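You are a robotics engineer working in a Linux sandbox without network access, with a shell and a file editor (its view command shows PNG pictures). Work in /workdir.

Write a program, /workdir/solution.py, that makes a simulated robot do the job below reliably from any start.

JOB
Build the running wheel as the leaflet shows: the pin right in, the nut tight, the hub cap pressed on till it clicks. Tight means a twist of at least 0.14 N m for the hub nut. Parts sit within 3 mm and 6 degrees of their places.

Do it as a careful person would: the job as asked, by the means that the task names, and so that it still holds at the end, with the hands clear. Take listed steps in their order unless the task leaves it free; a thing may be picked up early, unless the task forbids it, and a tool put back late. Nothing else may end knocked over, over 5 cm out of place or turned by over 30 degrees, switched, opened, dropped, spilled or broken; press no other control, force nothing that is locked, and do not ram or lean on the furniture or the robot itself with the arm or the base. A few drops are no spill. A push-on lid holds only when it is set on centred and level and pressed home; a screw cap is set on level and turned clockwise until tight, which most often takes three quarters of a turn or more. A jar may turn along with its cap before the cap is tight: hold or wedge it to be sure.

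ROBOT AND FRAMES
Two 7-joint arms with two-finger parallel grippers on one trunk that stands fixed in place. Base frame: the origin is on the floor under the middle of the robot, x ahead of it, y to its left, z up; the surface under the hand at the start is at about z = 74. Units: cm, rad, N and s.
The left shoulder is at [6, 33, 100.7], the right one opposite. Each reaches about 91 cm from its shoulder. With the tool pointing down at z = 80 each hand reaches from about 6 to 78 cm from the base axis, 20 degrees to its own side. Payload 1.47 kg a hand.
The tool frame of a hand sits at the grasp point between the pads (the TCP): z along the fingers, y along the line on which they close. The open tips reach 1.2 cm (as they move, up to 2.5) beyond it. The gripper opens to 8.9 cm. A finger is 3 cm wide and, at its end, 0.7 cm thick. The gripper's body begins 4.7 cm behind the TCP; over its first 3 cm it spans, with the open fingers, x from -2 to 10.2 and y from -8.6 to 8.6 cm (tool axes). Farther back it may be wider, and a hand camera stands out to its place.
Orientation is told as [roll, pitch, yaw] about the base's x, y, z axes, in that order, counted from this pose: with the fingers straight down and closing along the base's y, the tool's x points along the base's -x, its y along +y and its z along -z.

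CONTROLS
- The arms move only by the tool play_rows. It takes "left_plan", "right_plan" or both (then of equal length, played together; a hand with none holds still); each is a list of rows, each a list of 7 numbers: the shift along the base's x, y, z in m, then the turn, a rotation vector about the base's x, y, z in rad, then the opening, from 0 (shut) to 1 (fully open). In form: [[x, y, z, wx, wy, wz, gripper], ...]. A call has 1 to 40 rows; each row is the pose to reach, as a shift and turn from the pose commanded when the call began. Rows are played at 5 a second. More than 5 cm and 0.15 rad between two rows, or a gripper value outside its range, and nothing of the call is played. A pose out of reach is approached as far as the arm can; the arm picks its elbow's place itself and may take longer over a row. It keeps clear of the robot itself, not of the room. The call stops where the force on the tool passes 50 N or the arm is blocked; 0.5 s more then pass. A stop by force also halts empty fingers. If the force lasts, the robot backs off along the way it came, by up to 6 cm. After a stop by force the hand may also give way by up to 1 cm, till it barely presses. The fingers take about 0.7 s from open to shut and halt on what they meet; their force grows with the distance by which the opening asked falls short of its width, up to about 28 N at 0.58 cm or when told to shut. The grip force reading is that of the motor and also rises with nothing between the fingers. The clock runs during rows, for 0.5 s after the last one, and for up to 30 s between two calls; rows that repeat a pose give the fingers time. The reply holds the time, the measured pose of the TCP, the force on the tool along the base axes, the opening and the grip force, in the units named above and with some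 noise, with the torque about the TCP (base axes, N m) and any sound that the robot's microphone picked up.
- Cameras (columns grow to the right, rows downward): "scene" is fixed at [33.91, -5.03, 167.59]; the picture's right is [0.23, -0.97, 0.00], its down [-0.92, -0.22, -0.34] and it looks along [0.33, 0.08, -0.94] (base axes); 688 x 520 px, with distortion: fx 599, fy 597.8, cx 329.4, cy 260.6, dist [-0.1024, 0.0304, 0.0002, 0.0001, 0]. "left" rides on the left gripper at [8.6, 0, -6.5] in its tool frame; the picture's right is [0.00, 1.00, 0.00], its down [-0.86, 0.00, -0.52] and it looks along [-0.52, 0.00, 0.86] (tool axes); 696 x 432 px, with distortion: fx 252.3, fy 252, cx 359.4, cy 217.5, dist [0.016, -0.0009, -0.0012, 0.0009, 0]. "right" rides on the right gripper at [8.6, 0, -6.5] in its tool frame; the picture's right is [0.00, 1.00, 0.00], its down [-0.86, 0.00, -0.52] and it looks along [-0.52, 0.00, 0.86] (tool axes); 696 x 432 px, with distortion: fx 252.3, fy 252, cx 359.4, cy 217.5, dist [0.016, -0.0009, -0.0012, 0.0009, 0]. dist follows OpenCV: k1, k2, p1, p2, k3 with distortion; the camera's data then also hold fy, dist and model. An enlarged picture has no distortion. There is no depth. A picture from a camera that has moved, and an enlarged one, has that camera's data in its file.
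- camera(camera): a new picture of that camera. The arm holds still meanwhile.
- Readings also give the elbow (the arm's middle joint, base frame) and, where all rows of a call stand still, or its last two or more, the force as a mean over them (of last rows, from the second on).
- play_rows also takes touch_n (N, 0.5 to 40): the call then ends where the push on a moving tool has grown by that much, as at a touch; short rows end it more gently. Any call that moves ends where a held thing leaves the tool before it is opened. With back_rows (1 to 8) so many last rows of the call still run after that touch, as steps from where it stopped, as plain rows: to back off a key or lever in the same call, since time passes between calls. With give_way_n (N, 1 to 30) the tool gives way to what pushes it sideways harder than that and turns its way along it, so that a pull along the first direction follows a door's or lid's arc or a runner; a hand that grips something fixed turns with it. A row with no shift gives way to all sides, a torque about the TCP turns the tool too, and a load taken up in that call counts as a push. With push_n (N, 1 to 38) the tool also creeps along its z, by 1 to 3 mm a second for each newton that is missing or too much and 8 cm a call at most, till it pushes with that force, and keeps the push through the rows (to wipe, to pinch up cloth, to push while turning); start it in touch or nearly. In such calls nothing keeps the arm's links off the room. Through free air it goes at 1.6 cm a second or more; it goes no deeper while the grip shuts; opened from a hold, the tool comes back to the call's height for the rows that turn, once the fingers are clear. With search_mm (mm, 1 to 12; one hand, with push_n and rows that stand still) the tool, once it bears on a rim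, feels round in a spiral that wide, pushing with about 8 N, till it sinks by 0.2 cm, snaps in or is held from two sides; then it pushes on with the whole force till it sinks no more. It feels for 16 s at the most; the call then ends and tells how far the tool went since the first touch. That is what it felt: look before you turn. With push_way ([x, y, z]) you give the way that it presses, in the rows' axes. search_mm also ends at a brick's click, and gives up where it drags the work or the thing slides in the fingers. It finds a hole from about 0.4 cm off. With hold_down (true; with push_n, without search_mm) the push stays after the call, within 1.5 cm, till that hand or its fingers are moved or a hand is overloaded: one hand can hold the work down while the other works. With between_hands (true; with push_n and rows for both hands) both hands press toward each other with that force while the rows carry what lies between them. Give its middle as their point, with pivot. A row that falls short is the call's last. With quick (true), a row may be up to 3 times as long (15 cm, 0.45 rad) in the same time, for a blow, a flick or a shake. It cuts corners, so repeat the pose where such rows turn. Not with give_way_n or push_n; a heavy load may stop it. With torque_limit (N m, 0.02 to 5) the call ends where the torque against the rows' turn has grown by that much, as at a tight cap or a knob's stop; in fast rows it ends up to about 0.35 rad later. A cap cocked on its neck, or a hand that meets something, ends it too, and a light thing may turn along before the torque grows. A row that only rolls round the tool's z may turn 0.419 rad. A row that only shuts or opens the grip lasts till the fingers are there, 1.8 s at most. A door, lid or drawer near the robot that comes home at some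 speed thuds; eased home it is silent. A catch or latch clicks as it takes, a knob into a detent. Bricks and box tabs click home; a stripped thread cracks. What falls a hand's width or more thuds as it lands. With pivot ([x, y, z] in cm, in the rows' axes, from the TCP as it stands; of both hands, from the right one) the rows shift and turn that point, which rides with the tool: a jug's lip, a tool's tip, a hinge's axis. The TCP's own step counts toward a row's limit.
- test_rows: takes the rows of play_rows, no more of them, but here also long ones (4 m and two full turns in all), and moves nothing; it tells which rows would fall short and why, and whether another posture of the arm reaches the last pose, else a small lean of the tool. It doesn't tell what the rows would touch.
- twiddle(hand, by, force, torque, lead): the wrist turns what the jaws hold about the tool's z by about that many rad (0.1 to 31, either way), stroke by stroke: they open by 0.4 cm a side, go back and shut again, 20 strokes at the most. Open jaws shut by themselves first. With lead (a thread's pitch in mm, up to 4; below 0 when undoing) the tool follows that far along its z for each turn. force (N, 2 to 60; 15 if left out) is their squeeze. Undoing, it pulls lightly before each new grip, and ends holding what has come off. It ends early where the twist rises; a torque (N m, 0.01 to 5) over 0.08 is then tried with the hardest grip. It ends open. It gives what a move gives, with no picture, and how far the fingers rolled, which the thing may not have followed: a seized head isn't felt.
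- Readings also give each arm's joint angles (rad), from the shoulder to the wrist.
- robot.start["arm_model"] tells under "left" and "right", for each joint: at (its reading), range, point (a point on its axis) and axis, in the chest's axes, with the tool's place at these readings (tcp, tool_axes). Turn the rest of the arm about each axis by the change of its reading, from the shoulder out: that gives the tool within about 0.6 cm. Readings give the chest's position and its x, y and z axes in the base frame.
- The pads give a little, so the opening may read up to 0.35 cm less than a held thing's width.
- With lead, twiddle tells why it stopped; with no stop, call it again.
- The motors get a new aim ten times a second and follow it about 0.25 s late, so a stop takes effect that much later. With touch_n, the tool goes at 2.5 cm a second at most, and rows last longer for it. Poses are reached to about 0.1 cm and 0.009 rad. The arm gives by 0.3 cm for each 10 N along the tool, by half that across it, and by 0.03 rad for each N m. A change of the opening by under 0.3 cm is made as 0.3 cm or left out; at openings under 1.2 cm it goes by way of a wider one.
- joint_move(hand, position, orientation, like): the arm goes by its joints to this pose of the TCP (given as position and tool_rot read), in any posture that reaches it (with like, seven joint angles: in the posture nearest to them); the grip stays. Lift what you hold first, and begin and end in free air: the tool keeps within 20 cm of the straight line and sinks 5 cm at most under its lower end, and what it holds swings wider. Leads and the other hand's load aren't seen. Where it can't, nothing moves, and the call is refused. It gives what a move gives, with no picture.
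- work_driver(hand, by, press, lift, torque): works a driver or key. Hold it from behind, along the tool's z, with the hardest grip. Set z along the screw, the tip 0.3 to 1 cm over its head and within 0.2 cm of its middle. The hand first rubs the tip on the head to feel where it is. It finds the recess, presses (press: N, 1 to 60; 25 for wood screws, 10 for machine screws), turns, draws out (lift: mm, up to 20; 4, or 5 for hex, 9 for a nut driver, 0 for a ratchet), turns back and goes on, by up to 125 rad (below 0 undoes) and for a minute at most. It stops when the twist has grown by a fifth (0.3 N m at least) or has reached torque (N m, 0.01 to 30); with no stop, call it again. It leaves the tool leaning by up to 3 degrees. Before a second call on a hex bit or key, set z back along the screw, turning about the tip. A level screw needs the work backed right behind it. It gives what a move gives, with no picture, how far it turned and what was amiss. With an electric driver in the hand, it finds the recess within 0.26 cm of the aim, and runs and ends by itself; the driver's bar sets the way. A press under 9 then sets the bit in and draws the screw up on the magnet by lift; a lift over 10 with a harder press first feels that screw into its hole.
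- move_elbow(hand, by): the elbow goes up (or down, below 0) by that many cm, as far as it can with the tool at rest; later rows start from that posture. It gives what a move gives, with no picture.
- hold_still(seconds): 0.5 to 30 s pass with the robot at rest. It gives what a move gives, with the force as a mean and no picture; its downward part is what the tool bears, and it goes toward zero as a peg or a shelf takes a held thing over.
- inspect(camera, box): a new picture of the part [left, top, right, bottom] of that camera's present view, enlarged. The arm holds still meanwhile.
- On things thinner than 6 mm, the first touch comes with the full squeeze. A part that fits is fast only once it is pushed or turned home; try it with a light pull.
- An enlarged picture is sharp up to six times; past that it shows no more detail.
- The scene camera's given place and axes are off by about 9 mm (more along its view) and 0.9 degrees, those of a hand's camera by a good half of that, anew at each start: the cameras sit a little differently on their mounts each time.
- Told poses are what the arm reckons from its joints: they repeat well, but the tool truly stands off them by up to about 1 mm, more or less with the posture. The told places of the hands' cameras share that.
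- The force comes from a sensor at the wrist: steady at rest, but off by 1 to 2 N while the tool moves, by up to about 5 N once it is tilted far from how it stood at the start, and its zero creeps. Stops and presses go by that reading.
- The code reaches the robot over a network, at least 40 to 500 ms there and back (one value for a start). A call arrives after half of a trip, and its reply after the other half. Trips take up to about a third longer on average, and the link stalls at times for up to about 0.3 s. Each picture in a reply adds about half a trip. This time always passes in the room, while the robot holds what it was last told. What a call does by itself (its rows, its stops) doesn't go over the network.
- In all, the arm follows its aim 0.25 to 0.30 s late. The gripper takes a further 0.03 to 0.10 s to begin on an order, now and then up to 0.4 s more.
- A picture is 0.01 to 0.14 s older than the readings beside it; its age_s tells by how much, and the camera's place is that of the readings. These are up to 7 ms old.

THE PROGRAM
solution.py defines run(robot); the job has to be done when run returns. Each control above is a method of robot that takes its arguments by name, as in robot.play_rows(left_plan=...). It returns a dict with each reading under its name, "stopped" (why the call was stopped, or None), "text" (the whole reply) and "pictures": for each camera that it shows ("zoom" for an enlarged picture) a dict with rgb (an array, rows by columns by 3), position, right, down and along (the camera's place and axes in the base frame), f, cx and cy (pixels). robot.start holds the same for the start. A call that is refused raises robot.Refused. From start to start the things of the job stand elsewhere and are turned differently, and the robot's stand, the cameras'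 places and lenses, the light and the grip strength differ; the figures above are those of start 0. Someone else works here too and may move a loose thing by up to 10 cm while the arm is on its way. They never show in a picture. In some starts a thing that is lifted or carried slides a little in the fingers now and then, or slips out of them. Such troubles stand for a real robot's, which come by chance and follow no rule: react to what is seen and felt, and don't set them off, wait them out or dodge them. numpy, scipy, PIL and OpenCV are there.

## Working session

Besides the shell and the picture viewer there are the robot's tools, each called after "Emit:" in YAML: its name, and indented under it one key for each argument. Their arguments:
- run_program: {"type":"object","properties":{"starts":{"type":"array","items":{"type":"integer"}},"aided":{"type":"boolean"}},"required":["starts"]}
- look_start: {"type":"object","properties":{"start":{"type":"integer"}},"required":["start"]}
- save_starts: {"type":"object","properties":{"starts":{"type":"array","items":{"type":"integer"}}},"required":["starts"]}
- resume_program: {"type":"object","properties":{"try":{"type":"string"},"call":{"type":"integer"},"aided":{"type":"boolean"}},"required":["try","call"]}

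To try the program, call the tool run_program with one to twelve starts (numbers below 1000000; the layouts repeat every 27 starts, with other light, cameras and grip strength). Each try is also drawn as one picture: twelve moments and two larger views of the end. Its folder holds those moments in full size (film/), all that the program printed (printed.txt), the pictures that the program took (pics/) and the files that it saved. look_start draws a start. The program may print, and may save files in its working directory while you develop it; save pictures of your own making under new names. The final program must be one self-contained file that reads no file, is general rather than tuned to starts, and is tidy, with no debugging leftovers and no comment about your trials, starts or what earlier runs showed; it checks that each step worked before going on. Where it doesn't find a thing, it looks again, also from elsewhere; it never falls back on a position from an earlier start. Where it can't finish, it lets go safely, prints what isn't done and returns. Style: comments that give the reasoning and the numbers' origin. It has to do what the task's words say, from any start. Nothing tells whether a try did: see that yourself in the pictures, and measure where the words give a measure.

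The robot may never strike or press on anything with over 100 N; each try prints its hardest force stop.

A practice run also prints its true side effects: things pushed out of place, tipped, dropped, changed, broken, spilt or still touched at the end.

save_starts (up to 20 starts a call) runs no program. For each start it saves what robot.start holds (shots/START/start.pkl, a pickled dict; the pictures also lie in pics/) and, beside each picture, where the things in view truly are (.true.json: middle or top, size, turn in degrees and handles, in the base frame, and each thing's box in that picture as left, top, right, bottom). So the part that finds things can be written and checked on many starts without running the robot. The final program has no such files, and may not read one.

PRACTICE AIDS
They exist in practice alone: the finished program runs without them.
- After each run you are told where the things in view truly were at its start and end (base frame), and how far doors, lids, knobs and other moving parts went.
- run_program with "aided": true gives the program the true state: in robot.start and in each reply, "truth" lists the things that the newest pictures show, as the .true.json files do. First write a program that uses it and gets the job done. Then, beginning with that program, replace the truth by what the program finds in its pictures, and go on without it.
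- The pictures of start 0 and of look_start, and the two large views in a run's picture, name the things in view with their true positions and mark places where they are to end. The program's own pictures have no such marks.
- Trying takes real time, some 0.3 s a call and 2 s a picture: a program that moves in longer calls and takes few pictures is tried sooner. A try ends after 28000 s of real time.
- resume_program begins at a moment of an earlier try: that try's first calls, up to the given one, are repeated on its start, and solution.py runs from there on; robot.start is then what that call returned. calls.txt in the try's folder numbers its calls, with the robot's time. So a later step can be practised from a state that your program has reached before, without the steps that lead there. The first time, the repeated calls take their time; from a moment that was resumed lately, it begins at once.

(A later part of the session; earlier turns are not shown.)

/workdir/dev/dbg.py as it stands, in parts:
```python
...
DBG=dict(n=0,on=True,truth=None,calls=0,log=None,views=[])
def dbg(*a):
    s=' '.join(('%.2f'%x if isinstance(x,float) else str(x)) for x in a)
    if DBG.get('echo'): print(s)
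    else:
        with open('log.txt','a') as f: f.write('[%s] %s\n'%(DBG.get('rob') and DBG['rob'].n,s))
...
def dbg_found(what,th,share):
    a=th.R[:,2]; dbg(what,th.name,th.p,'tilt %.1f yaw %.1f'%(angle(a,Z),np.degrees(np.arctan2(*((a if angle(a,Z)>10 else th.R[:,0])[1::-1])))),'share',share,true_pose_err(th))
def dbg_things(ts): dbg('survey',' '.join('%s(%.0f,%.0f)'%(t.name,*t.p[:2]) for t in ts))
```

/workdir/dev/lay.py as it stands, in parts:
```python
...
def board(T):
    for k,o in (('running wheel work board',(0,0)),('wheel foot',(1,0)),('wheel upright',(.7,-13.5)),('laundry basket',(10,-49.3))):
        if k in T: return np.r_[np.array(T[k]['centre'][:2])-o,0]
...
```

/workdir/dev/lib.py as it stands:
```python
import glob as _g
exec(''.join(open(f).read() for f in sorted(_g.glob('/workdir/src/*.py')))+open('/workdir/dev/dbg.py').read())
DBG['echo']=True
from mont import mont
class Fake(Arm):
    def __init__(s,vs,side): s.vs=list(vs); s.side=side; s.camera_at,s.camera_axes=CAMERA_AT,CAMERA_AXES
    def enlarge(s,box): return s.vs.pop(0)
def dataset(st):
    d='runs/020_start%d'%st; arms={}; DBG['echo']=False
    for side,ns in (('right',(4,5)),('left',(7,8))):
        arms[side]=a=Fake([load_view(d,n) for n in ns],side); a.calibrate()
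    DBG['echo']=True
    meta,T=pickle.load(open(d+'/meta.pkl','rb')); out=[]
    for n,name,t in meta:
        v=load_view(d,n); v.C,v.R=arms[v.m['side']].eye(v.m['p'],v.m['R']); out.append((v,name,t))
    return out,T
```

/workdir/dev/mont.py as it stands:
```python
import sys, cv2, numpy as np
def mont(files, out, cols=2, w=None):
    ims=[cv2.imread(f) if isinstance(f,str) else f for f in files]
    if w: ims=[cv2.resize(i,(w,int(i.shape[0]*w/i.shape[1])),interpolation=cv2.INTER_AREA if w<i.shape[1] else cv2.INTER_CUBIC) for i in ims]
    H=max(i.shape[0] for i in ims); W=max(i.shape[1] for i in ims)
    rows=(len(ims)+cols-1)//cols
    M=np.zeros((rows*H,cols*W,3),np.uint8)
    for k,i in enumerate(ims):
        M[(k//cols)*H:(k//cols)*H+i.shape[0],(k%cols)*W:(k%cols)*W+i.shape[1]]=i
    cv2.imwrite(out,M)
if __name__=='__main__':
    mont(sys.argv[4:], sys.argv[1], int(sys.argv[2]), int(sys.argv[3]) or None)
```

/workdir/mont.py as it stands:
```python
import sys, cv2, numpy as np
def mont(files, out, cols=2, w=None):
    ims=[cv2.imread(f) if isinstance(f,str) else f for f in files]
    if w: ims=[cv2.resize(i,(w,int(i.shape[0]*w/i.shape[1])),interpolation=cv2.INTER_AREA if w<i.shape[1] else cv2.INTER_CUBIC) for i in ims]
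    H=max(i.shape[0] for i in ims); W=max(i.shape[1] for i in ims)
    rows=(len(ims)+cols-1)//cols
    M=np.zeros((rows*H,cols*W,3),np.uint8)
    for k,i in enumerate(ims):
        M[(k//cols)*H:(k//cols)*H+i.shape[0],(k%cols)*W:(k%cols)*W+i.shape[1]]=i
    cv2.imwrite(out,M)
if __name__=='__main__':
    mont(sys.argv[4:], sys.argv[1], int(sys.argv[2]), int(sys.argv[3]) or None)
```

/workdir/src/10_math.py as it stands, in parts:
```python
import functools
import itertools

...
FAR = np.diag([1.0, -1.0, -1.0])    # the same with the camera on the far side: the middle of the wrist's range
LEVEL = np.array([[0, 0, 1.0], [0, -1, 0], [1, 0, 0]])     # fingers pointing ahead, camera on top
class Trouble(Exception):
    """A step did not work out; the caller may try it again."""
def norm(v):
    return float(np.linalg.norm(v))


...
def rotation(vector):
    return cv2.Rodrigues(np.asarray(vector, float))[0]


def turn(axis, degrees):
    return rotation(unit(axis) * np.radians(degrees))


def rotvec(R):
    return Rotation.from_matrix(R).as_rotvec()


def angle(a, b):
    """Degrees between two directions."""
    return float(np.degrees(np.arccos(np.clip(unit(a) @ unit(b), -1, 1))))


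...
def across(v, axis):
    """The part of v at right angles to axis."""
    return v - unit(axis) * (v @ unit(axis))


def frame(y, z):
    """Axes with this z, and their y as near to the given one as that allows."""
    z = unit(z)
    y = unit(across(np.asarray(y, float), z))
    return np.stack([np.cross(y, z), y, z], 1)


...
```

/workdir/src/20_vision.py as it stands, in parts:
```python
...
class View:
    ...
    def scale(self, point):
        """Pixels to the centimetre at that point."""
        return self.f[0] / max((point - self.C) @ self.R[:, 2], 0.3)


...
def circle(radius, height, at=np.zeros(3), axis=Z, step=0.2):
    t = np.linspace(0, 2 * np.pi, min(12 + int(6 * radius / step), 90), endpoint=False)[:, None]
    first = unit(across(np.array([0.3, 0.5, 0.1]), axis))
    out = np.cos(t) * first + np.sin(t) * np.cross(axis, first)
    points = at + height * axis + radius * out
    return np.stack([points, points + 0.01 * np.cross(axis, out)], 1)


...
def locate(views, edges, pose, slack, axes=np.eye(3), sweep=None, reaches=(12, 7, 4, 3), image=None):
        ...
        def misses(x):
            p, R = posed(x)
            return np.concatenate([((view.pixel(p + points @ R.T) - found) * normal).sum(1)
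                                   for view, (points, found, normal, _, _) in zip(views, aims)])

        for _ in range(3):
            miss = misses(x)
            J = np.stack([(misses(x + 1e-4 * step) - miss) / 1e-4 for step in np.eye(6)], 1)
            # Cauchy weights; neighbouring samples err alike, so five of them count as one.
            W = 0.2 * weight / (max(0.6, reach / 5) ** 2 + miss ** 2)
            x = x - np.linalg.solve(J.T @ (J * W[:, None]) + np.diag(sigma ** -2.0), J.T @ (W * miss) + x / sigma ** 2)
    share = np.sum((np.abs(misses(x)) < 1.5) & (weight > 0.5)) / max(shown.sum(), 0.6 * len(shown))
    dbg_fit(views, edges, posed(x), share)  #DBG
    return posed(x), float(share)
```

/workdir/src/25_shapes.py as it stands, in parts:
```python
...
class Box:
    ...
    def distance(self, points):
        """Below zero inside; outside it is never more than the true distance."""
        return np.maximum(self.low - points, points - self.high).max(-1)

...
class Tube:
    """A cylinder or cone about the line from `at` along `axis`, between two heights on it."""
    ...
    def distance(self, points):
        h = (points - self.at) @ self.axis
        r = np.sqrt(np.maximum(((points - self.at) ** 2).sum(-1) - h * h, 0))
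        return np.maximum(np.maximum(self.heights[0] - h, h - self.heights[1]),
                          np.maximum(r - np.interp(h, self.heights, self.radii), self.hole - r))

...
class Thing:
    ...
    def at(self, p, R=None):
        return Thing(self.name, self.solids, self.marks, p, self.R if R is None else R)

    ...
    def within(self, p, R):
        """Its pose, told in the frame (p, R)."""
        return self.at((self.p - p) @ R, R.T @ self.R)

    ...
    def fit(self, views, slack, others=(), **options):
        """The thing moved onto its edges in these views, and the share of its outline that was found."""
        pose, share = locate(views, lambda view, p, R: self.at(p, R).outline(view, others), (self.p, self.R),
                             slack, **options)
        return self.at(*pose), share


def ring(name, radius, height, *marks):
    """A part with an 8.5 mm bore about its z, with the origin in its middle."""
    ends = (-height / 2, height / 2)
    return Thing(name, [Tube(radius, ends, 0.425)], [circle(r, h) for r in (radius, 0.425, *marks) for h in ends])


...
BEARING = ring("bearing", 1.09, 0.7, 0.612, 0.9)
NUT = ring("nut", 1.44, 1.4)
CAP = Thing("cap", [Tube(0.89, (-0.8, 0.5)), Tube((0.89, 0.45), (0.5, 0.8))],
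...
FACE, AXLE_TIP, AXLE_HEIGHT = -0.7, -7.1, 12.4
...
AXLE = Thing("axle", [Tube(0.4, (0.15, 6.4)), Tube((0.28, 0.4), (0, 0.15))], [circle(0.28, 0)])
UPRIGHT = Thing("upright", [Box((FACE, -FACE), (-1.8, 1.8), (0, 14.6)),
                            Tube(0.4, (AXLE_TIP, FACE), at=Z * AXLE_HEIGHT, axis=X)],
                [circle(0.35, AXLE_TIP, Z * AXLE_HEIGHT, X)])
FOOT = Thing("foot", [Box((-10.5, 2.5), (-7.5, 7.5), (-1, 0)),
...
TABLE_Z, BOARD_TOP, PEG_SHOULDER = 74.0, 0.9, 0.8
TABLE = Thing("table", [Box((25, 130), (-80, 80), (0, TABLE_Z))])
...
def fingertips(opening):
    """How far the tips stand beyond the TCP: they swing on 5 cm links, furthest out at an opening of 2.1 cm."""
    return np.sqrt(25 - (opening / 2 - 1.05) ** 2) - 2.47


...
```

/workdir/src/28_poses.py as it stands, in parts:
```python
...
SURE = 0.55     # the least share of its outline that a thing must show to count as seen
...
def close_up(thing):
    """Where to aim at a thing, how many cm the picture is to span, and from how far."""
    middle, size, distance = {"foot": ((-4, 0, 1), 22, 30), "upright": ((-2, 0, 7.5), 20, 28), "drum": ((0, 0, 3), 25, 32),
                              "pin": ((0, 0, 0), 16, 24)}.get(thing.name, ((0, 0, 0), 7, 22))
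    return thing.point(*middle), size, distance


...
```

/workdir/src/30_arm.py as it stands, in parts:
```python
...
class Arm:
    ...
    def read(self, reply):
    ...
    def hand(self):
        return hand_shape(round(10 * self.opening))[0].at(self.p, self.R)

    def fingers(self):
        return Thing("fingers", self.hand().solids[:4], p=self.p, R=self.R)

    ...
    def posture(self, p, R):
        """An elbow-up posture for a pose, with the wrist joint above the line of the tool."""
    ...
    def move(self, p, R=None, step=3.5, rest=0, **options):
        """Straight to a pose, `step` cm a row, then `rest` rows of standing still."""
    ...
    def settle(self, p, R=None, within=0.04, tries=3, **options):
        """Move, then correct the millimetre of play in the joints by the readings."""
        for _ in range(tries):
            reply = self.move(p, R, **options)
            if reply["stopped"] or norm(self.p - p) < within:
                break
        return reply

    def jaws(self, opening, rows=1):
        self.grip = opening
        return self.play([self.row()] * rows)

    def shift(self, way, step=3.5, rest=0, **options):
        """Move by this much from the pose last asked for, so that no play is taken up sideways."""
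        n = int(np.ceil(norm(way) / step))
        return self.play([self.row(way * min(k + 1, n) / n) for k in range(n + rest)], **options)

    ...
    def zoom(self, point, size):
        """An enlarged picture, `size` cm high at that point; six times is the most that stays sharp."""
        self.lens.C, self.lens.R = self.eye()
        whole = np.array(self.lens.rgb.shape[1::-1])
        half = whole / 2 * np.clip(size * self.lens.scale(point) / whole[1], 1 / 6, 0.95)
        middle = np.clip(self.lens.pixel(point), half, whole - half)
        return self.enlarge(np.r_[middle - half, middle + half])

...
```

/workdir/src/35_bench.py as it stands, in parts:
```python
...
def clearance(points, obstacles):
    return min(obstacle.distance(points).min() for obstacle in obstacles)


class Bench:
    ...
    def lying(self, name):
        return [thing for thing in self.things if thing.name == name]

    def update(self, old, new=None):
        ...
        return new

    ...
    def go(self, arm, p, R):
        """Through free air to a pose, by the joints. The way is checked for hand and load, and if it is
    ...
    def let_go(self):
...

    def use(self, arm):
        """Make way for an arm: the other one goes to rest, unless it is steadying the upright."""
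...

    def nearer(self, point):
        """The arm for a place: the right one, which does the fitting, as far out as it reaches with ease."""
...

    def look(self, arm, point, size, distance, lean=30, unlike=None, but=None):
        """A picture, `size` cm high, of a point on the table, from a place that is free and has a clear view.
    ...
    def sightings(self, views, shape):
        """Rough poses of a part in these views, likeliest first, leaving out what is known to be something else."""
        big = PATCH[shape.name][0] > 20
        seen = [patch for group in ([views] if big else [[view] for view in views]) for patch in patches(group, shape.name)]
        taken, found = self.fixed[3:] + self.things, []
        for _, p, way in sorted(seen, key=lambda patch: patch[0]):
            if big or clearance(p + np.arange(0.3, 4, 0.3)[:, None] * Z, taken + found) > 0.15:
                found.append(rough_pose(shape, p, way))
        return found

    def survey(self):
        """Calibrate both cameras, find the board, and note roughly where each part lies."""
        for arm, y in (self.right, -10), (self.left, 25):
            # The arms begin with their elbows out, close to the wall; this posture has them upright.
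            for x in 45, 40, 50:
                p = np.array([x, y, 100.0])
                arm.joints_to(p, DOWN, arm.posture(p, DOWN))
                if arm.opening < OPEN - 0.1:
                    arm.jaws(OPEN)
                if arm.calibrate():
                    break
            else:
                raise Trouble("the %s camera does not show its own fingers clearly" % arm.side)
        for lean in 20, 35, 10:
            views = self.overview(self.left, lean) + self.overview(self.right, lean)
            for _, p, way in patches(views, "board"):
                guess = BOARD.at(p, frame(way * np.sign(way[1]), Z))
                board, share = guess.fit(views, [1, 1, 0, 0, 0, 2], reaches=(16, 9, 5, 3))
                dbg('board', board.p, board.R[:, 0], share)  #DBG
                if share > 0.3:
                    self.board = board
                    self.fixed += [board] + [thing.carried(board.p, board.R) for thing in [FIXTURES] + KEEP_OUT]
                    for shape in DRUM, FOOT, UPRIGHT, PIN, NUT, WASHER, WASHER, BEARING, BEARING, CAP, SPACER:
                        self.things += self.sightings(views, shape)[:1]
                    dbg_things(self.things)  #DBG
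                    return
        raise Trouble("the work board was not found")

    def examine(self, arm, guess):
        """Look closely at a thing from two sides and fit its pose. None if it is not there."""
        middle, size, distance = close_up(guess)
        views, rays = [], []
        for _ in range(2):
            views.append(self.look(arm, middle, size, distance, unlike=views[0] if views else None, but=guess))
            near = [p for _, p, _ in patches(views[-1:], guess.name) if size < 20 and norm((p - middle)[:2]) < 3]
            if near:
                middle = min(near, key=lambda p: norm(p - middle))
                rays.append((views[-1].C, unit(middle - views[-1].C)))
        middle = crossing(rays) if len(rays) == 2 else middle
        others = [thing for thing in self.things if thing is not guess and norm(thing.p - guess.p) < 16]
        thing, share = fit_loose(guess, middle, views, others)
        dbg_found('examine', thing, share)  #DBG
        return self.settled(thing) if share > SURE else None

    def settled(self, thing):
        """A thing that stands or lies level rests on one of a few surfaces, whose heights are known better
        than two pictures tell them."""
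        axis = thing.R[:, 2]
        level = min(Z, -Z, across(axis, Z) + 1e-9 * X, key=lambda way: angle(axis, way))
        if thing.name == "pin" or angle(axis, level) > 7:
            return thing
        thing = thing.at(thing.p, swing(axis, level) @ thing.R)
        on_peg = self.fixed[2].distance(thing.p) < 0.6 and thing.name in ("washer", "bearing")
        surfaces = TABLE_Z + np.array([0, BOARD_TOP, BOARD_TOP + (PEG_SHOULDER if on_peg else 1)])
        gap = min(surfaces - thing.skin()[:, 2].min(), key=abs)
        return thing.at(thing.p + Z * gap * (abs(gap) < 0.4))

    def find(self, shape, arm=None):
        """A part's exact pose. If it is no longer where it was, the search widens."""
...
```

```bash
cd /workdir; for s in 27 32 42 53; do echo == $s; grep -v ' go ' runs/022_start$s/log.txt | grep -v cpu | cut -c1-170; done; grep cpu runs/022_start42/log.txt | tr '\n' ' '
```

```text
== 27
[4] right cal [-0.28 -0.4   0.08] [-0.37  0.03  0.04] 0.99
[8] left cal [-0.32 -0.07  0.  ] [-0.62  0.22  0.2 ] 0.99
[22] board [62.88  9.34 74.9 ] [1. 0. 0.] 0.47
[22] survey drum(64,28) foot(68,9) upright(56,-4) pin(47,-15) nut(57,-24) washer(70,-19) washer(70,-19) bearing(64,-12) bearing(64,-12) cap(49,-20) spacer(74,12)
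[29] examine foot [67.99  9.47 75.8 ] tilt 0.5 yaw 0.1 share 0.71 err [-0.02  0.16 -0.13] (true tilt 0 yaw -90.0)
[36] examine upright [56.28 -4.22 76.88] tilt 91.4 yaw -0.1 share 0.70 err [-0.04 -0.04  0.09] (true tilt 0 yaw -90.0)
[42] examine pin [ 46.86 -15.04  74.82] tilt 80.8 yaw -92.3 share 0.62 err [-0.12 -0.08 -0.27] (true tilt 5 yaw -93.0)
[48] examine washer [ 70.42 -18.75  75.87] tilt 0.2 yaw -1.5 share 0.89 err [-0.08 -0.05 -0.03] (true tilt 0 yaw -90.0)
[55] examine spacer [73.89 11.53 75.5 ] tilt 0.2 yaw 5.9 share 0.81 err [-0.01  0.13 -0.  ] (true tilt 0 yaw -72.0)
[62] examine bearing [ 64.42 -12.28  75.99] tilt 1.5 yaw -0.0 share 0.66 err [-0.08 -0.08 -0.01] (true tilt 0 yaw -90.0)
[69] examine drum [64.07 28.45 74.86] tilt 0.2 yaw 2.5 share 0.89 err [-0.03  0.14 -0.04] (true tilt 0 yaw -91.0)
[76] examine nut [ 56.91 -24.45  75.7 ] tilt 1.3 yaw -3.8 share 0.54 err [-0.09 -0.05  0.1 ] (true tilt 0 yaw -70.0)
[85] examine nut [ 56.91 -24.44  75.71] tilt 0.9 yaw 5.6 share 0.56 err [-0.09 -0.04  0.11] (true tilt 0 yaw -70.0)
[91] examine cap [ 48.72 -19.95  75.73] tilt 0.4 yaw 1.4 share 0.95 err [-0.08 -0.05  0.03] (true tilt 0 yaw 75.0)
[91] wall 110.64
== 32
[4] right cal [-0.09 -0.24 -0.5 ] [ 0.2  -0.17  0.27] 0.99
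[8] left cal [ 0.15 -0.58 -1.18] [-0.5  -0.04 -0.  ] 1.00
[22] board [62.91  9.39 74.9 ] [ 1. -0.  0.] 0.43
[22] survey drum(59,32) foot(68,9) upright(56,-4) pin(47,-7) nut(60,-21) washer(71,-12) washer(71,-12) bearing(64,-12) bearing(64,-12) cap(45,-21) spacer(59,-10)
[29] examine foot [67.95  9.44 75.72] tilt 0.6 yaw -0.2 share 0.74 err [-0.06  0.15 -0.21] (true tilt 0 yaw -90.0)
[36] examine upright [56.44 -4.24 76.56] tilt 90.3 yaw 0.1 share 0.70 err [ 0.06 -0.03 -0.08] (true tilt 0 yaw -90.0)
[42] examine pin [47.18 -6.67 74.81] tilt 83.0 yaw -67.3 share 0.67 err [-0.01 -0.13 -0.17] (true tilt 5 yaw -69.0)
[48] examine washer [ 70.47 -12.2   75.87] tilt 0.5 yaw 3.4 share 0.86 err [-0.03 -0.   -0.03] (true tilt 0 yaw -90.0)
[54] examine spacer [59.45 -9.42 75.51] tilt 0.9 yaw 9.2 share 0.86 err [-0.05 -0.02  0.01] (true tilt 0 yaw -85.0)
[60] examine bearing [ 64.47 -12.21  76.07] tilt 2.5 yaw -7.1 share 0.76 err [-0.03 -0.01  0.07] (true tilt 0 yaw -90.0)
[67] examine drum [59.21 31.11 74.65] tilt 0.0 yaw -8.8 share 0.86 err [-0.09  0.11 -0.25] (true tilt 0 yaw 89.0)
[74] examine nut [ 60.27 -20.93  75.65] tilt 0.8 yaw 5.3 share 0.48 err [-0.03 -0.03  0.05] (true tilt 0 yaw -16.0)
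[83] examine nut [ 60.28 -20.92  75.72] tilt 0.8 yaw -8.0 share 0.56 err [-0.02 -0.02  0.12] (true tilt 0 yaw -16.0)
[89] examine cap [ 45.18 -21.48  74.79] tilt 178.5 yaw -34.7 share 0.94 err [-0.02  0.02 -0.01] (true tilt 180 yaw -89.0)
[89] wall 109.81
== 42
[4] right cal [-0.84 -0.12  1.15] [ 0.48  0.21 -0.29] 0.96
[8] left cal [-0.55  0.05  0.32] [-0.11 -0.33 -0.26] 0.99
[22] board [62.68  9.23 74.9 ] [ 1. -0.  0.] 0.55
[22] survey drum(63,28) foot(68,9) upright(56,-4) pin(46,-9) nut(56,-15) washer(70,-19) washer(70,-19) bearing(64,-19) bearing(64,-19) cap(51,-26) spacer(79,3)
[29] examine foot [67.81  9.37 75.66] tilt 0.1 yaw -0.0 share 0.80 err [-0.19  0.08 -0.24] (true tilt 0 yaw -90.0)
[36] examine upright [56.2  -4.41 77.05] tilt 91.9 yaw 0.1 share 0.69 err [-0.1  -0.2   0.22] (true tilt 0 yaw -90.0)
[42] examine pin [46.39 -9.2  74.94] tilt 100.9 yaw -140.7 share 0.56 err [-0.06 -0.17  0.23] (true tilt 7 yaw -141.0)
[48] examine washer [ 70.36 -18.83  75.94] tilt 7.2 yaw -59.6 share 0.66 err [-0.14 -0.13  0.04] (true tilt 0 yaw -90.0)
[55] examine spacer [79.22  4.28 74.68] tilt 88.8 yaw 5.6 share 0.69 err [-0.08  0.08 -0.12] (true tilt 90 yaw 96.0)
[62] examine bearing [ 64.13 -19.03  75.8 ] tilt 28.0 yaw 38.7 share 0.56 err [-0.37 -0.33 -0.2 ] (true tilt 0 yaw -90.0)
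[69] examine drum [63.3  28.46 74.86] tilt 0.4 yaw 0.2 share 0.89 err [-0.18  0.05 -0.04] (true tilt 0 yaw 93.0)
[76] examine nut [ 56.15 -14.63  75.76] tilt 1.5 yaw -1.4 share 0.50 err [-0.15 -0.13  0.16] (true tilt 0 yaw -115.0)
[91] examine nut [ 56.15 -14.64  75.69] tilt 1.5 yaw -2.5 share 0.50 err [-0.15 -0.14  0.09] (true tilt 0 yaw -115.0)
[109] examine nut [ 56.16 -14.65  75.77] tilt 2.6 yaw 3.1 share 0.45 err [-0.14 -0.15  0.17] (true tilt 0 yaw -115.0)
[134] examine nut [ 56.28 -14.6   76.16] tilt 16.4 yaw 176.0 share 0.41 err [-0.02 -0.1   0.56] (true tilt 0 yaw -115.0)
[134] Traceback (most recent call last):
  File "solution.py", line 974, in run
                           ~~~~~~^^^
  File "solution.py", line 908, in find
    raise Trouble("the %s was not found" % shape.name)
<run_path>.Trouble: the nut was not found

[134] wall 180.74
== 53
[4] right cal [-0.09  0.23 -0.44] [-0.03 -0.09  0.14] 1.00
[8] left cal [-0.43 -0.19  0.5 ] [ 0.28 -0.02 -0.29] 1.00
[22] board [67.78  9.27 74.9 ] [1. 0. 0.] 0.48
[22] survey drum(68,31) foot(73,9) upright(61,-4) pin(54,-15) nut(61,-26) washer(76,-12) washer(76,-12) bearing(69,-19) bearing(69,-19) cap(50,-22) spacer(82,-10)
[29] examine foot [72.83  9.37 75.59] tilt 0.5 yaw 0.0 share 0.89 err [-0.16  0.07 -0.28] (true tilt 0 yaw -90.0)
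[36] examine upright [61.43 -4.2  76.58] tilt 91.1 yaw 0.0 share 0.84 err [ 0.09  0.   -0.16] (true tilt 0 yaw -90.0)
[42] examine pin [ 53.94 -14.51  75.68] tilt 87.7 yaw -108.6 share 0.64 err [0.03 0.03 0.06] (true tilt 5 yaw -107.0)
[48] examine washer [ 75.44 -12.2   75.77] tilt 2.6 yaw -3.7 share 0.83 err [-0.06  0.   -0.13] (true tilt 0 yaw -90.0)
[55] examine spacer [81.52 -9.61 75.42] tilt 1.3 yaw -4.4 share 0.77 err [-0.08 -0.01 -0.08] (true tilt 0 yaw -4.0)
[61] examine bearing [ 69.43 -18.72  76.  ] tilt 3.1 yaw -5.7 share 0.66 err [-0.07 -0.02 -0.  ] (true tilt 0 yaw -90.0)
[68] examine drum [68.75 30.81 74.86] tilt 0.6 yaw 1.9 share 0.88 err [-0.21  0.01 -0.04] (true tilt 0 yaw -90.0)
[75] examine nut [ 60.44 -25.81  74.97] tilt 18.0 yaw -77.1 share 0.54 err [-0.06 -0.01  0.07] (true tilt 20 yaw 15.0)
[84] examine nut [ 60.54 -25.81  74.97] tilt 18.9 yaw -100.5 share 0.49 err [ 0.04 -0.01  0.07] (true tilt 20 yaw 15.0)
[96] examine nut [ 60.49 -25.91  74.88] tilt 8.8 yaw -2.4 share 0.50 err [-0.01 -0.11 -0.02] (true tilt 20 yaw 15.0)
[114] examine nut [ 58.51 -23.74  76.65] tilt 89.5 yaw 29.7 share 0.39 err [-1.99  2.06  1.75] (true tilt 20 yaw 15.0)
[126] examine nut [ 60.55 -25.82  74.96] tilt 17.8 yaw -103.5 share 0.53 err [ 0.05 -0.02  0.06] (true tilt 20 yaw 15.0)
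[144] examine nut [ 59.31 -23.8   75.67] tilt 91.9 yaw 120.8 share 0.37 err [-1.19  2.    0.77] (true tilt 20 yaw 15.0)
[144] Traceback (most recent call last):
  File "solution.py", line 974, in run
                           ~~~~~~^^^
  File "solution.py", line 908, in find
    raise Trouble("the %s was not found" % shape.name)
<run_path>.Trouble: the nut was not found

[144] wall 170.28
[29]    cpu 0.82 [36]    cpu 1.16 [42]    cpu 0.81 [48]    cpu 3.63 [55]    cpu 4.00 [62]    cpu 4.24 [69]    cpu 1.08     t=time.process_time(); b.find(s); dbg('   cpu',time.process_time()-t) 
```

```bash
cd /workdir; cat > crop.py <<'E'
import sys,cv2,numpy as np,glob
from mont import mont
# crop.py cols width size files...  (centre crops on the magenta overlay)
cols,w=int(sys.argv[1]),int(sys.argv[2]); fs=[]
for k,f in enumerate(sys.argv[3:]):
    im=cv2.imread(f); m=(im[...,0]>180)&(im[...,2]>180)&(im[...,1]<90); ys,xs=np.nonzero(m)
    if len(xs)>5:
        cx,cy=(xs.min()+xs.max())//2,(ys.min()+ys.max())//2; h=max(np.ptp(xs),np.ptp(ys))//2+25
        lab=im[:28,:130].copy(); im=np.pad(im,((h,h),(h,h),(0,0)))[cy:cy+2*h,cx:cx+2*h]; im=cv2.resize(im,(w,w),interpolation=cv2.INTER_CUBIC); im[:28,:130]=lab
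    else: im=cv2.resize(im,(w,w))
    fs.append('v/k%d.png'%k); cv2.imwrite(fs[-1],im)
mont(fs,'v/a.png',cols,w)
E
rm -f v/a.png; d=runs/022_start27; ls $d/f*.jpg | xargs -n1 basename | tr '\n' ' '; python3 crop.py 4 470 $d/f0{26,29,33,36,39,42,59,62,73,76,52,55}.jpg
```

```text
f003.jpg f004.jpg f007.jpg f008.jpg f012.jpg f015.jpg f019.jpg f022.jpg f026.jpg f029.jpg f033.jpg f036.jpg f039.jpg f042.jpg f045.jpg f048.jpg f052.jpg f055.jpg f059.jpg f062.jpg f066.jpg f069.jpg f073.jpg f076.jpg f082.jpg f085.jpg f088.jpg f091.jpg 
```

View /workdir/v/a.png

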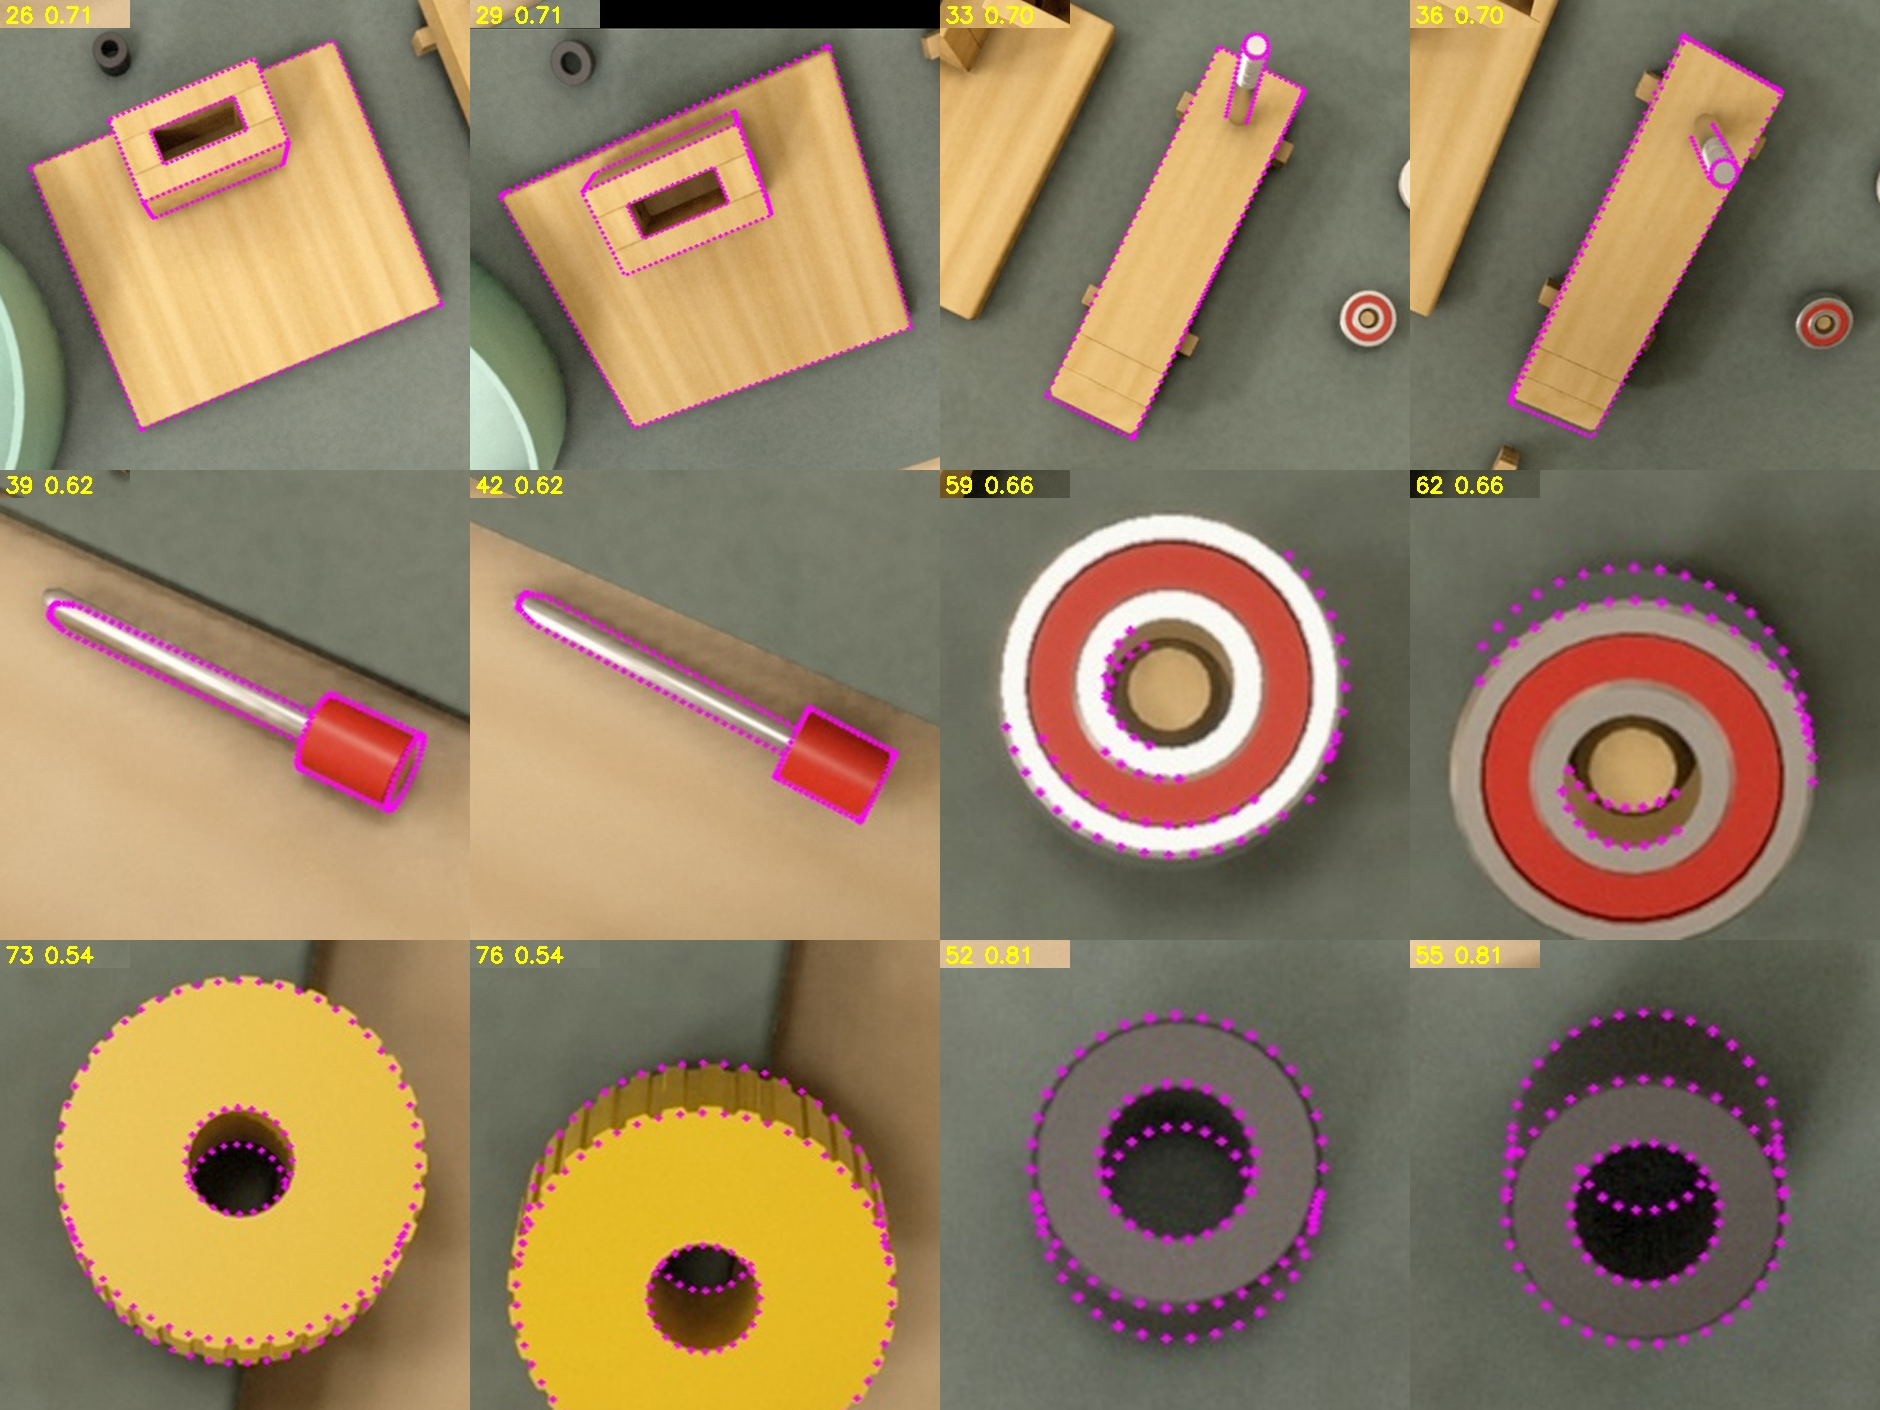

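```bash
cd /workdir; python3 - <<'E'
s=open('src/20_vision.py').read()
s=s.replace('''    share = np.sum((np.abs(misses(x)) < 1.5) & (weight > 0.5))''','''    near = max(1.5, 0.045 * views[0].scale(pose[0]))       # pixels; chamfers and knurls stray about half a millimetre
    share = np.sum((np.abs(misses(x)) < near) & (weight > 0.5))''')
open('src/20_vision.py','w').write(s)
s=open('src/25_shapes.py').read()
s=s.replace('ring("nut", 1.44, 1.4)','ring("nut", 1.455, 1.4)').replace('circle(0.35, AXLE_TIP','circle(0.29, AXLE_TIP')
s=s.replace('''Box((FACE, -FACE), (-1.8, 1.8), (0, 14.6)),''','''Box((FACE, -FACE), (-1.8, 1.8), (0, 14.6)),''')
open('src/25_shapes.py','w').write(s)
s=open('src/35_bench.py').read()
s=s.replace('''            if big or clearance(p + np.arange(0.3, 4, 0.3)[:, None] * Z, taken + found) > 0.15:
''','''            if big or clearance(p + Tube(0.5, (0, 3)).skin(0.3), taken + found) > 0:
''')
s=s.replace('''                    dbg_things(self.things)  #DBG
                    return
''','''                    dbg_things(self.things)  #DBG
                    return self.true_up(self.right)
''')
s=s.replace('''    def examine(self''','''    def true_up(self, arm):
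        """The fingers pin the camera down only near themselves; it may still be turned by half a degree about
        them. That shows as a small part seeming to shift while the camera comes straight toward it."""
        for guess in self.lying("washer") + self.lying("bearing"):
            views = [self.look(arm, guess.p, 7, distance, 20, but=guess) for distance in (42, 17)]
            thing, share = guess.fit(views[1:], [1, 1, 1, 0, 0, 0], sweep=[1.2, 1.2, 0])
            thing = self.settled(thing)
            (far, share), (near, share2) = (thing.fit([view], [1, 1, 0, 0, 0, 0], sweep=[0.6, 0.6, 0]) for view in views)
            lever = views[1].C - views[0].C
            spin = np.cross(lever, near.p - far.p) / (lever @ lever)
            dbg('true_up', far.p, near.p, share, share2, np.degrees(spin @ arm.R))  #DBG
            if min(share, share2) > 0.7 and norm(spin) < 0.035 and norm(lever) < 28:
                change, tips = rotation(spin @ arm.R), 0.8 * Z
                arm.camera_at, arm.camera_axes = tips + change @ (arm.camera_at - tips), change @ arm.camera_axes
                return

    def examine(self''')
open('src/35_bench.py','w').write(s)
E
cat > src/40_handle.py <<'E'


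# ---------------------------------------------------------------- picking up and putting down

# A grip: what it costs, the tool's axes, the point between the pads, how far the fingertips reach past
# that point, and the width there.
Grip = collections.namedtuple("Grip", "cost R point depth width")


def leaning(yaw, lean):
    """Tool axes with the fingers pointing `lean` degrees from straight down, toward the heading `yaw`."""
    return turn(Z, yaw) @ turn(Y, -lean) @ FAR


def heading(way):
    return float(np.degrees(np.arctan2(way[1], way[0])))


def off_centre(yaw):
    """The cost of a heading: nothing where the wrist is in the middle of its range."""
    return abs((yaw + 160) % 360 - 180) / 10


def top_end(thing):
    """The way along a round part's axis from which it is to be held; either end will do for a plain ring."""
    axis = thing.R[:, 2]
    return axis if thing.name in ("cap", "drum") or axis[2] > 0 else -axis


def fitting_grips(thing):
    """Grips from which a part can go straight to its place."""
    if thing.name == "upright":
        # 3 cm below the axle, leaning 10 degrees so that the hand's body clears the axle's tip.
        yield Grip(0, thing.R @ turn(Y, -10) @ LEVEL, thing.point(0, 0, 9.4), 0.15, 3.6)
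    elif thing.name == "pin":
        # By the head, leaning back over it: at the socket the hand then keeps clear of upright and left hand.
        axis = thing.R[:, 2]
        level = frame(np.cross(axis, Z), -across(Z, axis))
        for lean, along, depth in itertools.product((26, 22, 30), (0, 0.4, -0.4), (0.5, 0.4, 0.3, 0.2)):
            yield Grip(abs(lean - 26) + 10 * abs(along) - 40 * depth, level @ turn(Y, -lean),
                       thing.p - along * axis, depth, 1.6)
    elif angle(top_end(thing), Z) < 30:
        # Along the axis, as deep as may be, but short of the face that a nut, cap or drum is to seat with.
        height, width, deepest = {"washer": (0, 2.57, 0.5), "spacer": (0, 1.59, 0.5), "bearing": (0, 2.18, 0.6),
                                  "nut": (0, 2.9, 0.5), "cap": (0, 1.78, 0.4), "drum": (1, 3.34, 0.45)}[thing.name]
        for yaw, depth in itertools.product(range(-180, 180, 10), np.arange(deepest, 0.05, -0.13)):
            yield Grip(off_centre(yaw) + 60 * (deepest - depth), frame(-turn(Z, yaw) @ Y, -top_end(thing)),
                       thing.point(0, 0, height), depth, width)


def moving_grips(thing):
    """Grips good enough to move a small part to a better place, standing it up on the way if need be."""
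    if thing.name == "pin":
        axis = thing.R[:, 2]
        for side, along, lean in itertools.product((1, -1), (2.8, 3.6, 4.4, 5.2, 0), (0, 15)):
            for depth in (0.3, 0.2) if along else (0.5, 0.3):
                yaw = heading(side * axis)
                yield Grip(off_centre(yaw) + lean + 3 * abs(along - 2) - 40 * depth, leaning(yaw, lean),
                           thing.p - along * axis, depth, 0.6 if along else 1.6)
        return
    top, width = top_end(thing), 2 * thing.solids[0].radii[0]
    tipped = 7 < angle(top, Z) < 173
    for yaw in (heading(top), heading(-top)) if tipped else range(-180, 180, 15):
        for lean, aside, depth in itertools.product(range(-30, 46, 5 if tipped else 10), (0, 0.7), (0.55, 0.42, 0.3, 0.12)):
            R = leaning(yaw, lean)
            # A leaning finger reaches deeper if the part is held near its lower corner.
            point = thing.p + np.sign(lean) * aside * R[:, 0]
            yield Grip(off_centre(yaw) + 0.3 * abs(lean) + 1.5 * righting(top @ R)[1] + 8 * aside - 60 * depth,
                       R, point, depth, width)


def righting(top):
    """The lean at which a part, with its top end this way in the tool frame, stands most nearly upright,
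    and by how many degrees it still misses. The camera and the hand's box limit the lean near the table."""
    return min(((lean, angle(leaning(0, lean) @ top, Z)) for lean in range(-25, 51)), key=lambda pair: pair[1])


class Hands(Bench):
    def plan_grip(self, arm, thing, grips):
        """The cheapest grip that is free and in reach, as the tool's pose, the opening to come in with and
        the part's width; or None. Close quarters cost extra, since they leave less room for error."""
        obstacles = [other for other in self.obstacles(arm, thing) if other.distance(thing.p) < 30]
        options = [(grip.cost + extra, k, grip, gap, margin) for k, grip in enumerate(grips)
                   for extra, gap, margin in ((0, 1.4, 0.35), (25, 0.7, 0.12))]
        reached = {}
        for _, _, grip, gap, margin in sorted(options):
            p = grip.point + (grip.depth - fingertips(grip.width)) * grip.R[:, 2]
            skin = np.concatenate([arm.skin(grip.width), arm.skin(grip.width + gap)])
            skin = (skin + margin * np.sign(skin) * [1, 1, 0]) @ grip.R.T
            key, back = grip.R.round(3).tobytes(), 7 * grip.R[:, 2]
            if reached.get(key, True) and all(clearance(p - k * back + skin, obstacles) > 0.06 for k in (0, 0.2, 0.5)):
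                reached[key] = all(arm.posture(place, grip.R) is not None for place in (p, p - back))
                if reached[key]:
                    dbg('grip', thing.name, 'z', grip.R[:, 2], 'y', grip.R[:, 1], 'depth', grip.depth, 'gap', gap)  #DBG
                    return p, grip.R, grip.width + gap, grip.width
        return None

    def take(self, arm, thing, plan):
        """Grip a thing and lift it. It is looked at once more from just above: that takes out the arm's own
        error in this posture, and shows whether it still lies there."""
        p, R, opening, width = plan
        self.use(arm)
        arm.jaws(opening)
        self.go(arm, p - 7 * R[:, 2], R)
        middle, size, _ = close_up(thing)
        view = arm.zoom(middle, 0.8 * size)
        others = [arm.fingers()] + [other for other in self.things if other is not thing and norm(other.p - thing.p) < 16]
        seen, share = thing.fit([view], [0.4, 0.4, 0.02, 0, 0, 1.5], others, sweep=[0.5, 0.5, 0])
        dbg_found('above', seen, share)  #DBG
        if share < SURE:
            raise Trouble("the %s is not where it was" % thing.name)
        change = seen.R @ thing.R.T
        p, R = seen.p + change @ (p - thing.p), change @ R
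        self.update(thing, seen)
        arm.move(p - 3.5 * R[:, 2], R)
        if arm.settle(p, R, 0.06, step=1, touch_n=8)["stopped"] and norm(arm.p - p) > 0.25:
            arm.move(p - 7 * R[:, 2], R)
            raise Trouble("the fingers met something on the way to the %s" % thing.name)
        arm.jaws(0, 2)
        if not -0.45 < arm.opening - width < 0.2:
            arm.jaws(opening)
            arm.move(p - 7 * R[:, 2], R)
            raise Trouble("the fingers did not close on the %s" % thing.name)
        self.update(seen)
        arm.load = seen.within(arm.p, arm.R)
        arm.load = arm.load.at((arm.load.p - (p - arm.p) @ R) * [1, 0, 1] + (p - arm.p) @ R * [1, 0, 1], arm.load.R)
        arm.load = squared(arm.load)
        arm.shift(1.5 * Z, 0.5)
        arm.shift(6.5 * Z, 2)
        self.check_load(arm)

    def check_load(self, arm, view=None):
        """See how the load sits in the fingers now. The pads fix it across them; it may have slid along them
        or turned about the line between them. Returns the view."""
        name, held = arm.load.name, arm.held()
        if arm.opening > 0.2:
            middle, size = {"upright": ((-2, 0, 7), 17), "pin": ((0, 0, -3), 9), "drum": ((0, 0, 1.6), 7)}.get(
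                name, ((0, 0, 0), 4.5))
            view = view or arm.zoom(held.point(*middle), size)
            for slack, sweep, tilts in (0.07, None, [0]), (0.6, [1, 0, 1], [0, -12, 12]):
                fits = [held.at(held.p, turn(arm.R[:, 1], tilt) @ held.R).fit(
                    [view], [slack, 0.03, slack, 0.3, 3 + 10 * slack, 0.3], [arm.fingers()], axes=arm.R, sweep=sweep)
                    for tilt in tilts]
                seen, share = max(fits, key=lambda fit: fit[1])
                dbg_load(arm, seen, share)  #DBG
                if share > SURE:
                    arm.load = seen.within(arm.p, arm.R)
                    return view
            raise Trouble("the %s sits badly in the fingers" % name)
        self.lost(arm)

    def lost(self, arm):
        name, arm.load = arm.load.name, None
        raise Trouble("the %s slipped out of the fingers" % name)

    def free_spots(self, arm, radius):
        """Bare places on the table between the robot and the board, nearest to the right hand's work first."""
        edge = self.board.point(-14.5, 0, 0)
        spots = [np.array([edge[0] - radius - gap, edge[1] + y, TABLE_Z])
                 for y in ((3, 6, 9, 12) if radius > 9 else (-14, -19, -9, -24, -4, 3)) for gap in (0.6, 3, 6)]
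        return [spot for spot in spots
                if clearance(spot + Tube(radius + 0.3, (0.1, 4)).skin(0.5), self.things + self.fixed[1:]) > 0]

    def set_down(self, arm):
        """Put the load down on a free spot: a round part as near upright as the hand can turn it, the pin level."""
        load = arm.load
        if load.name == "pin":
            lean = min(range(-30, 31), key=lambda lean: abs((leaning(0, lean) @ load.R)[2, 2] - 0.07))
        else:
            lean = righting(load.R[:, 2] * (1 if load.name in ("cap", "drum") else arm.top))[0]
        for spot, yaw in itertools.product(self.free_spots(arm, {"drum": 9.5, "pin": 7.5}.get(load.name, 5)),
                                           (0, 40, -40, 90, -90, 140, -140, 180)):
            R = leaning(yaw, lean)
            skin = arm.skin() @ R.T
            p = spot - R @ load.p * [1, 1, 0] - Z * (skin[:, 2].min() - 0.05)
            if (clearance(p + skin, self.obstacles(arm, TABLE)) > (0.3 if load.name == "drum" else 0.8)
                    and all(arm.posture(p + rise * Z, R) is not None for rise in (0, 7))):
                try:
                    self.go(arm, p + 7 * Z, R)
                except Trouble:
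                    continue
                arm.move(p + 1.2 * Z, R)
                arm.move(p, R, step=0.25, touch_n=4)
                self.things.insert(0, arm.held())
                arm.load = None
                arm.jaws(arm.opening + 1.2, 4)
                arm.shift(7 * Z, 2)
                return
        raise Trouble("there is no free spot for the %s" % load.name)

    def fetch(self, shape):
        """Get a part into the right hand, held as it has to be fitted. One that lies on its side, out of reach
        or hemmed in is first moved to a free spot."""
        for _ in range(6):
            thing = self.find(shape)
            plan = self.plan_grip(self.right, thing, fitting_grips(thing))
            if plan:
                return self.take(self.right, thing, plan)
            self.relocate(thing)
        raise Trouble("the %s could not be brought into a pose to grip" % shape.name)

    def relocate(self, thing):
        grips = list((fitting_grips if thing.name in ("drum", "upright") else moving_grips)(thing))
        first = self.nearer(thing.p)
        for arm in first, first, self.left if first is self.right else self.right:
            self.use(arm)
            plan = self.plan_grip(arm, thing, grips)
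            if plan:
                arm.top = np.sign(top_end(thing) @ thing.R[:, 2])
                self.take(arm, thing, plan)
                return self.set_down(arm)
            self.let_go()
        raise Trouble("neither hand can get at the %s" % thing.name)
E
python3 - <<'E'
s=open('/workdir/src/40_handle.py').read()
# plain rings are always told with their z up, so no separate 'top' is needed
s=s.replace('''def top_end(thing):
    """The way along a round part's axis from which it is to be held; either end will do for a plain ring."""
    axis = thing.R[:, 2]
    return axis if thing.name in ("cap", "drum") or axis[2] > 0 else -axis


''','''def squared(load):
    """A load, in the tool frame, once the pads have centred it and turned it square to themselves."""
    square = frame(Y, load.R[:, 2] * [1, 0, 1])
    return load.at(load.p * [1, 0, 1], square @ turn(Z, 180 * (load.R[1, 1] < 0)))


''')
s=s.replace("angle(top_end(thing), Z)","angle(thing.R[:, 2], Z)").replace("-top_end(thing))","-thing.R[:, 2])").replace("top, width = top_end(thing),","top, width = thing.R[:, 2],")
s=s.replace('''        arm.load = seen.within(arm.p, arm.R)
        arm.load = arm.load.at((arm.load.p - (p - arm.p) @ R) * [1, 0, 1] + (p - arm.p) @ R * [1, 0, 1], arm.load.R)
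        arm.load = squared(arm.load)
''','''        arm.load = squared(seen.within(arm.p, arm.R))
''')
s=s.replace('''righting(load.R[:, 2] * (1 if load.name in ("cap", "drum") else arm.top))[0]''','''righting(load.R[:, 2])[0]''')
s=s.replace('''                arm.top = np.sign(top_end(thing) @ thing.R[:, 2])
''','')
s=s.replace('''    return min(((lean, angle(leaning(0, lean) @ top, Z)) for lean in range(-25, 51)), key=lambda pair: pair[1])
''','''    wanted = (np.degrees(np.arctan2(top[0], -top[2])) + 80) % 360 - 80
    wanted = (-wanted + 260) % 360 - 260 if False else wanted
    lean = float(np.clip(wanted, -25, 50))
    return lean, angle(leaning(0, lean) @ top, Z)
''')
s=s.replace('''    wanted = (np.degrees(np.arctan2(top[0], -top[2])) + 80) % 360 - 80
    wanted = (-wanted + 260) % 360 - 260 if False else wanted
''','''    wanted = (np.degrees(np.arctan2(top[0], -top[2])) + 167) % 360 - 167
''')
open('/workdir/src/40_handle.py','w').write(s)
s=open('/workdir/src/35_bench.py').read()
s=s.replace('''        axis = thing.R[:, 2]
        level = min(''','''        if thing.R[2, 2] < 0 and thing.name in ("washer", "spacer", "bearing", "nut"):     # alike at both ends
            thing = thing.at(thing.p, thing.R @ turn(X, 180))
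        axis = thing.R[:, 2]
        level = min(''')
open('/workdir/src/35_bench.py','w').write(s)
s=open('/workdir/src/10_math.py').read()
s=s.replace("import functools\n","import collections\nimport functools\n",1)
open('/workdir/src/10_math.py','w').write(s)
E
cat >> dev/dbg.py <<'E'
def dbg_load(arm,seen,share):
    a=seen.within(arm.p,arm.R); dbg('load',a.name,a.p,'moved',a.p-arm.load.p,'turned',np.degrees(rotvec(a.R@arm.load.R.T)),'share',share,'op',arm.opening)
E
cat > dev/t.py <<'E'
exec(open('/workdir/dev/lib.py').read())
for lean in (-30,0,20): 
    for top in (X,-X,Z,-Z): print(lean,top,righting(top@leaning(0,lean)))
ax=X; level = frame(np.cross(ax, Z), -across(Z, ax)); R=level@turn(Y,-26); print('pin head at +x: tool x',R[:,0],'z',R[:,2])
print((turn(Y,90)@turn(Y,-10)@LEVEL).round(2), leaning(0,10).round(2),sep='\n')
R=leaning(0,-25); print(R[:,0])
E
python3 dev/t.py
```

```text
-30 [1. 0. 0.] (50.0, 10.000000000000012)
-30 [-1. -0. -0.] (-25.0, 95.0)
-30 [0. 0. 1.] (-25.0, 4.999999999999992)
-30 [-0. -0. -1.] (50.0, 100.00000000000001)
0 [1. 0. 0.] (50.0, 40.00000000000001)
0 [-1. -0. -0.] (-25.0, 65.0)
0 [0. 0. 1.] (0.0, 0.0)
0 [-0. -0. -1.] (50.0, 130.0)
20 [1. 0. 0.] (50.0, 59.99999999999999)
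20 [-1. -0. -0.] (-25.0, 45.0)
20 [0. 0. 1.] (20.0, 0.0)
20 [-0. -0. -1.] (-25.0, 135.0)
pin head at +x: tool x [ 0.9   0.   -0.44] z [-0.44  0.   -0.9 ]
[[ 0.98  0.    0.17]
 [ 0.   -1.    0.  ]
 [ 0.17  0.   -0.98]]
[[ 0.98  0.    0.17]
 [ 0.   -1.    0.  ]
 [ 0.17  0.   -0.98]]
[ 0.91  0.   -0.42]
```

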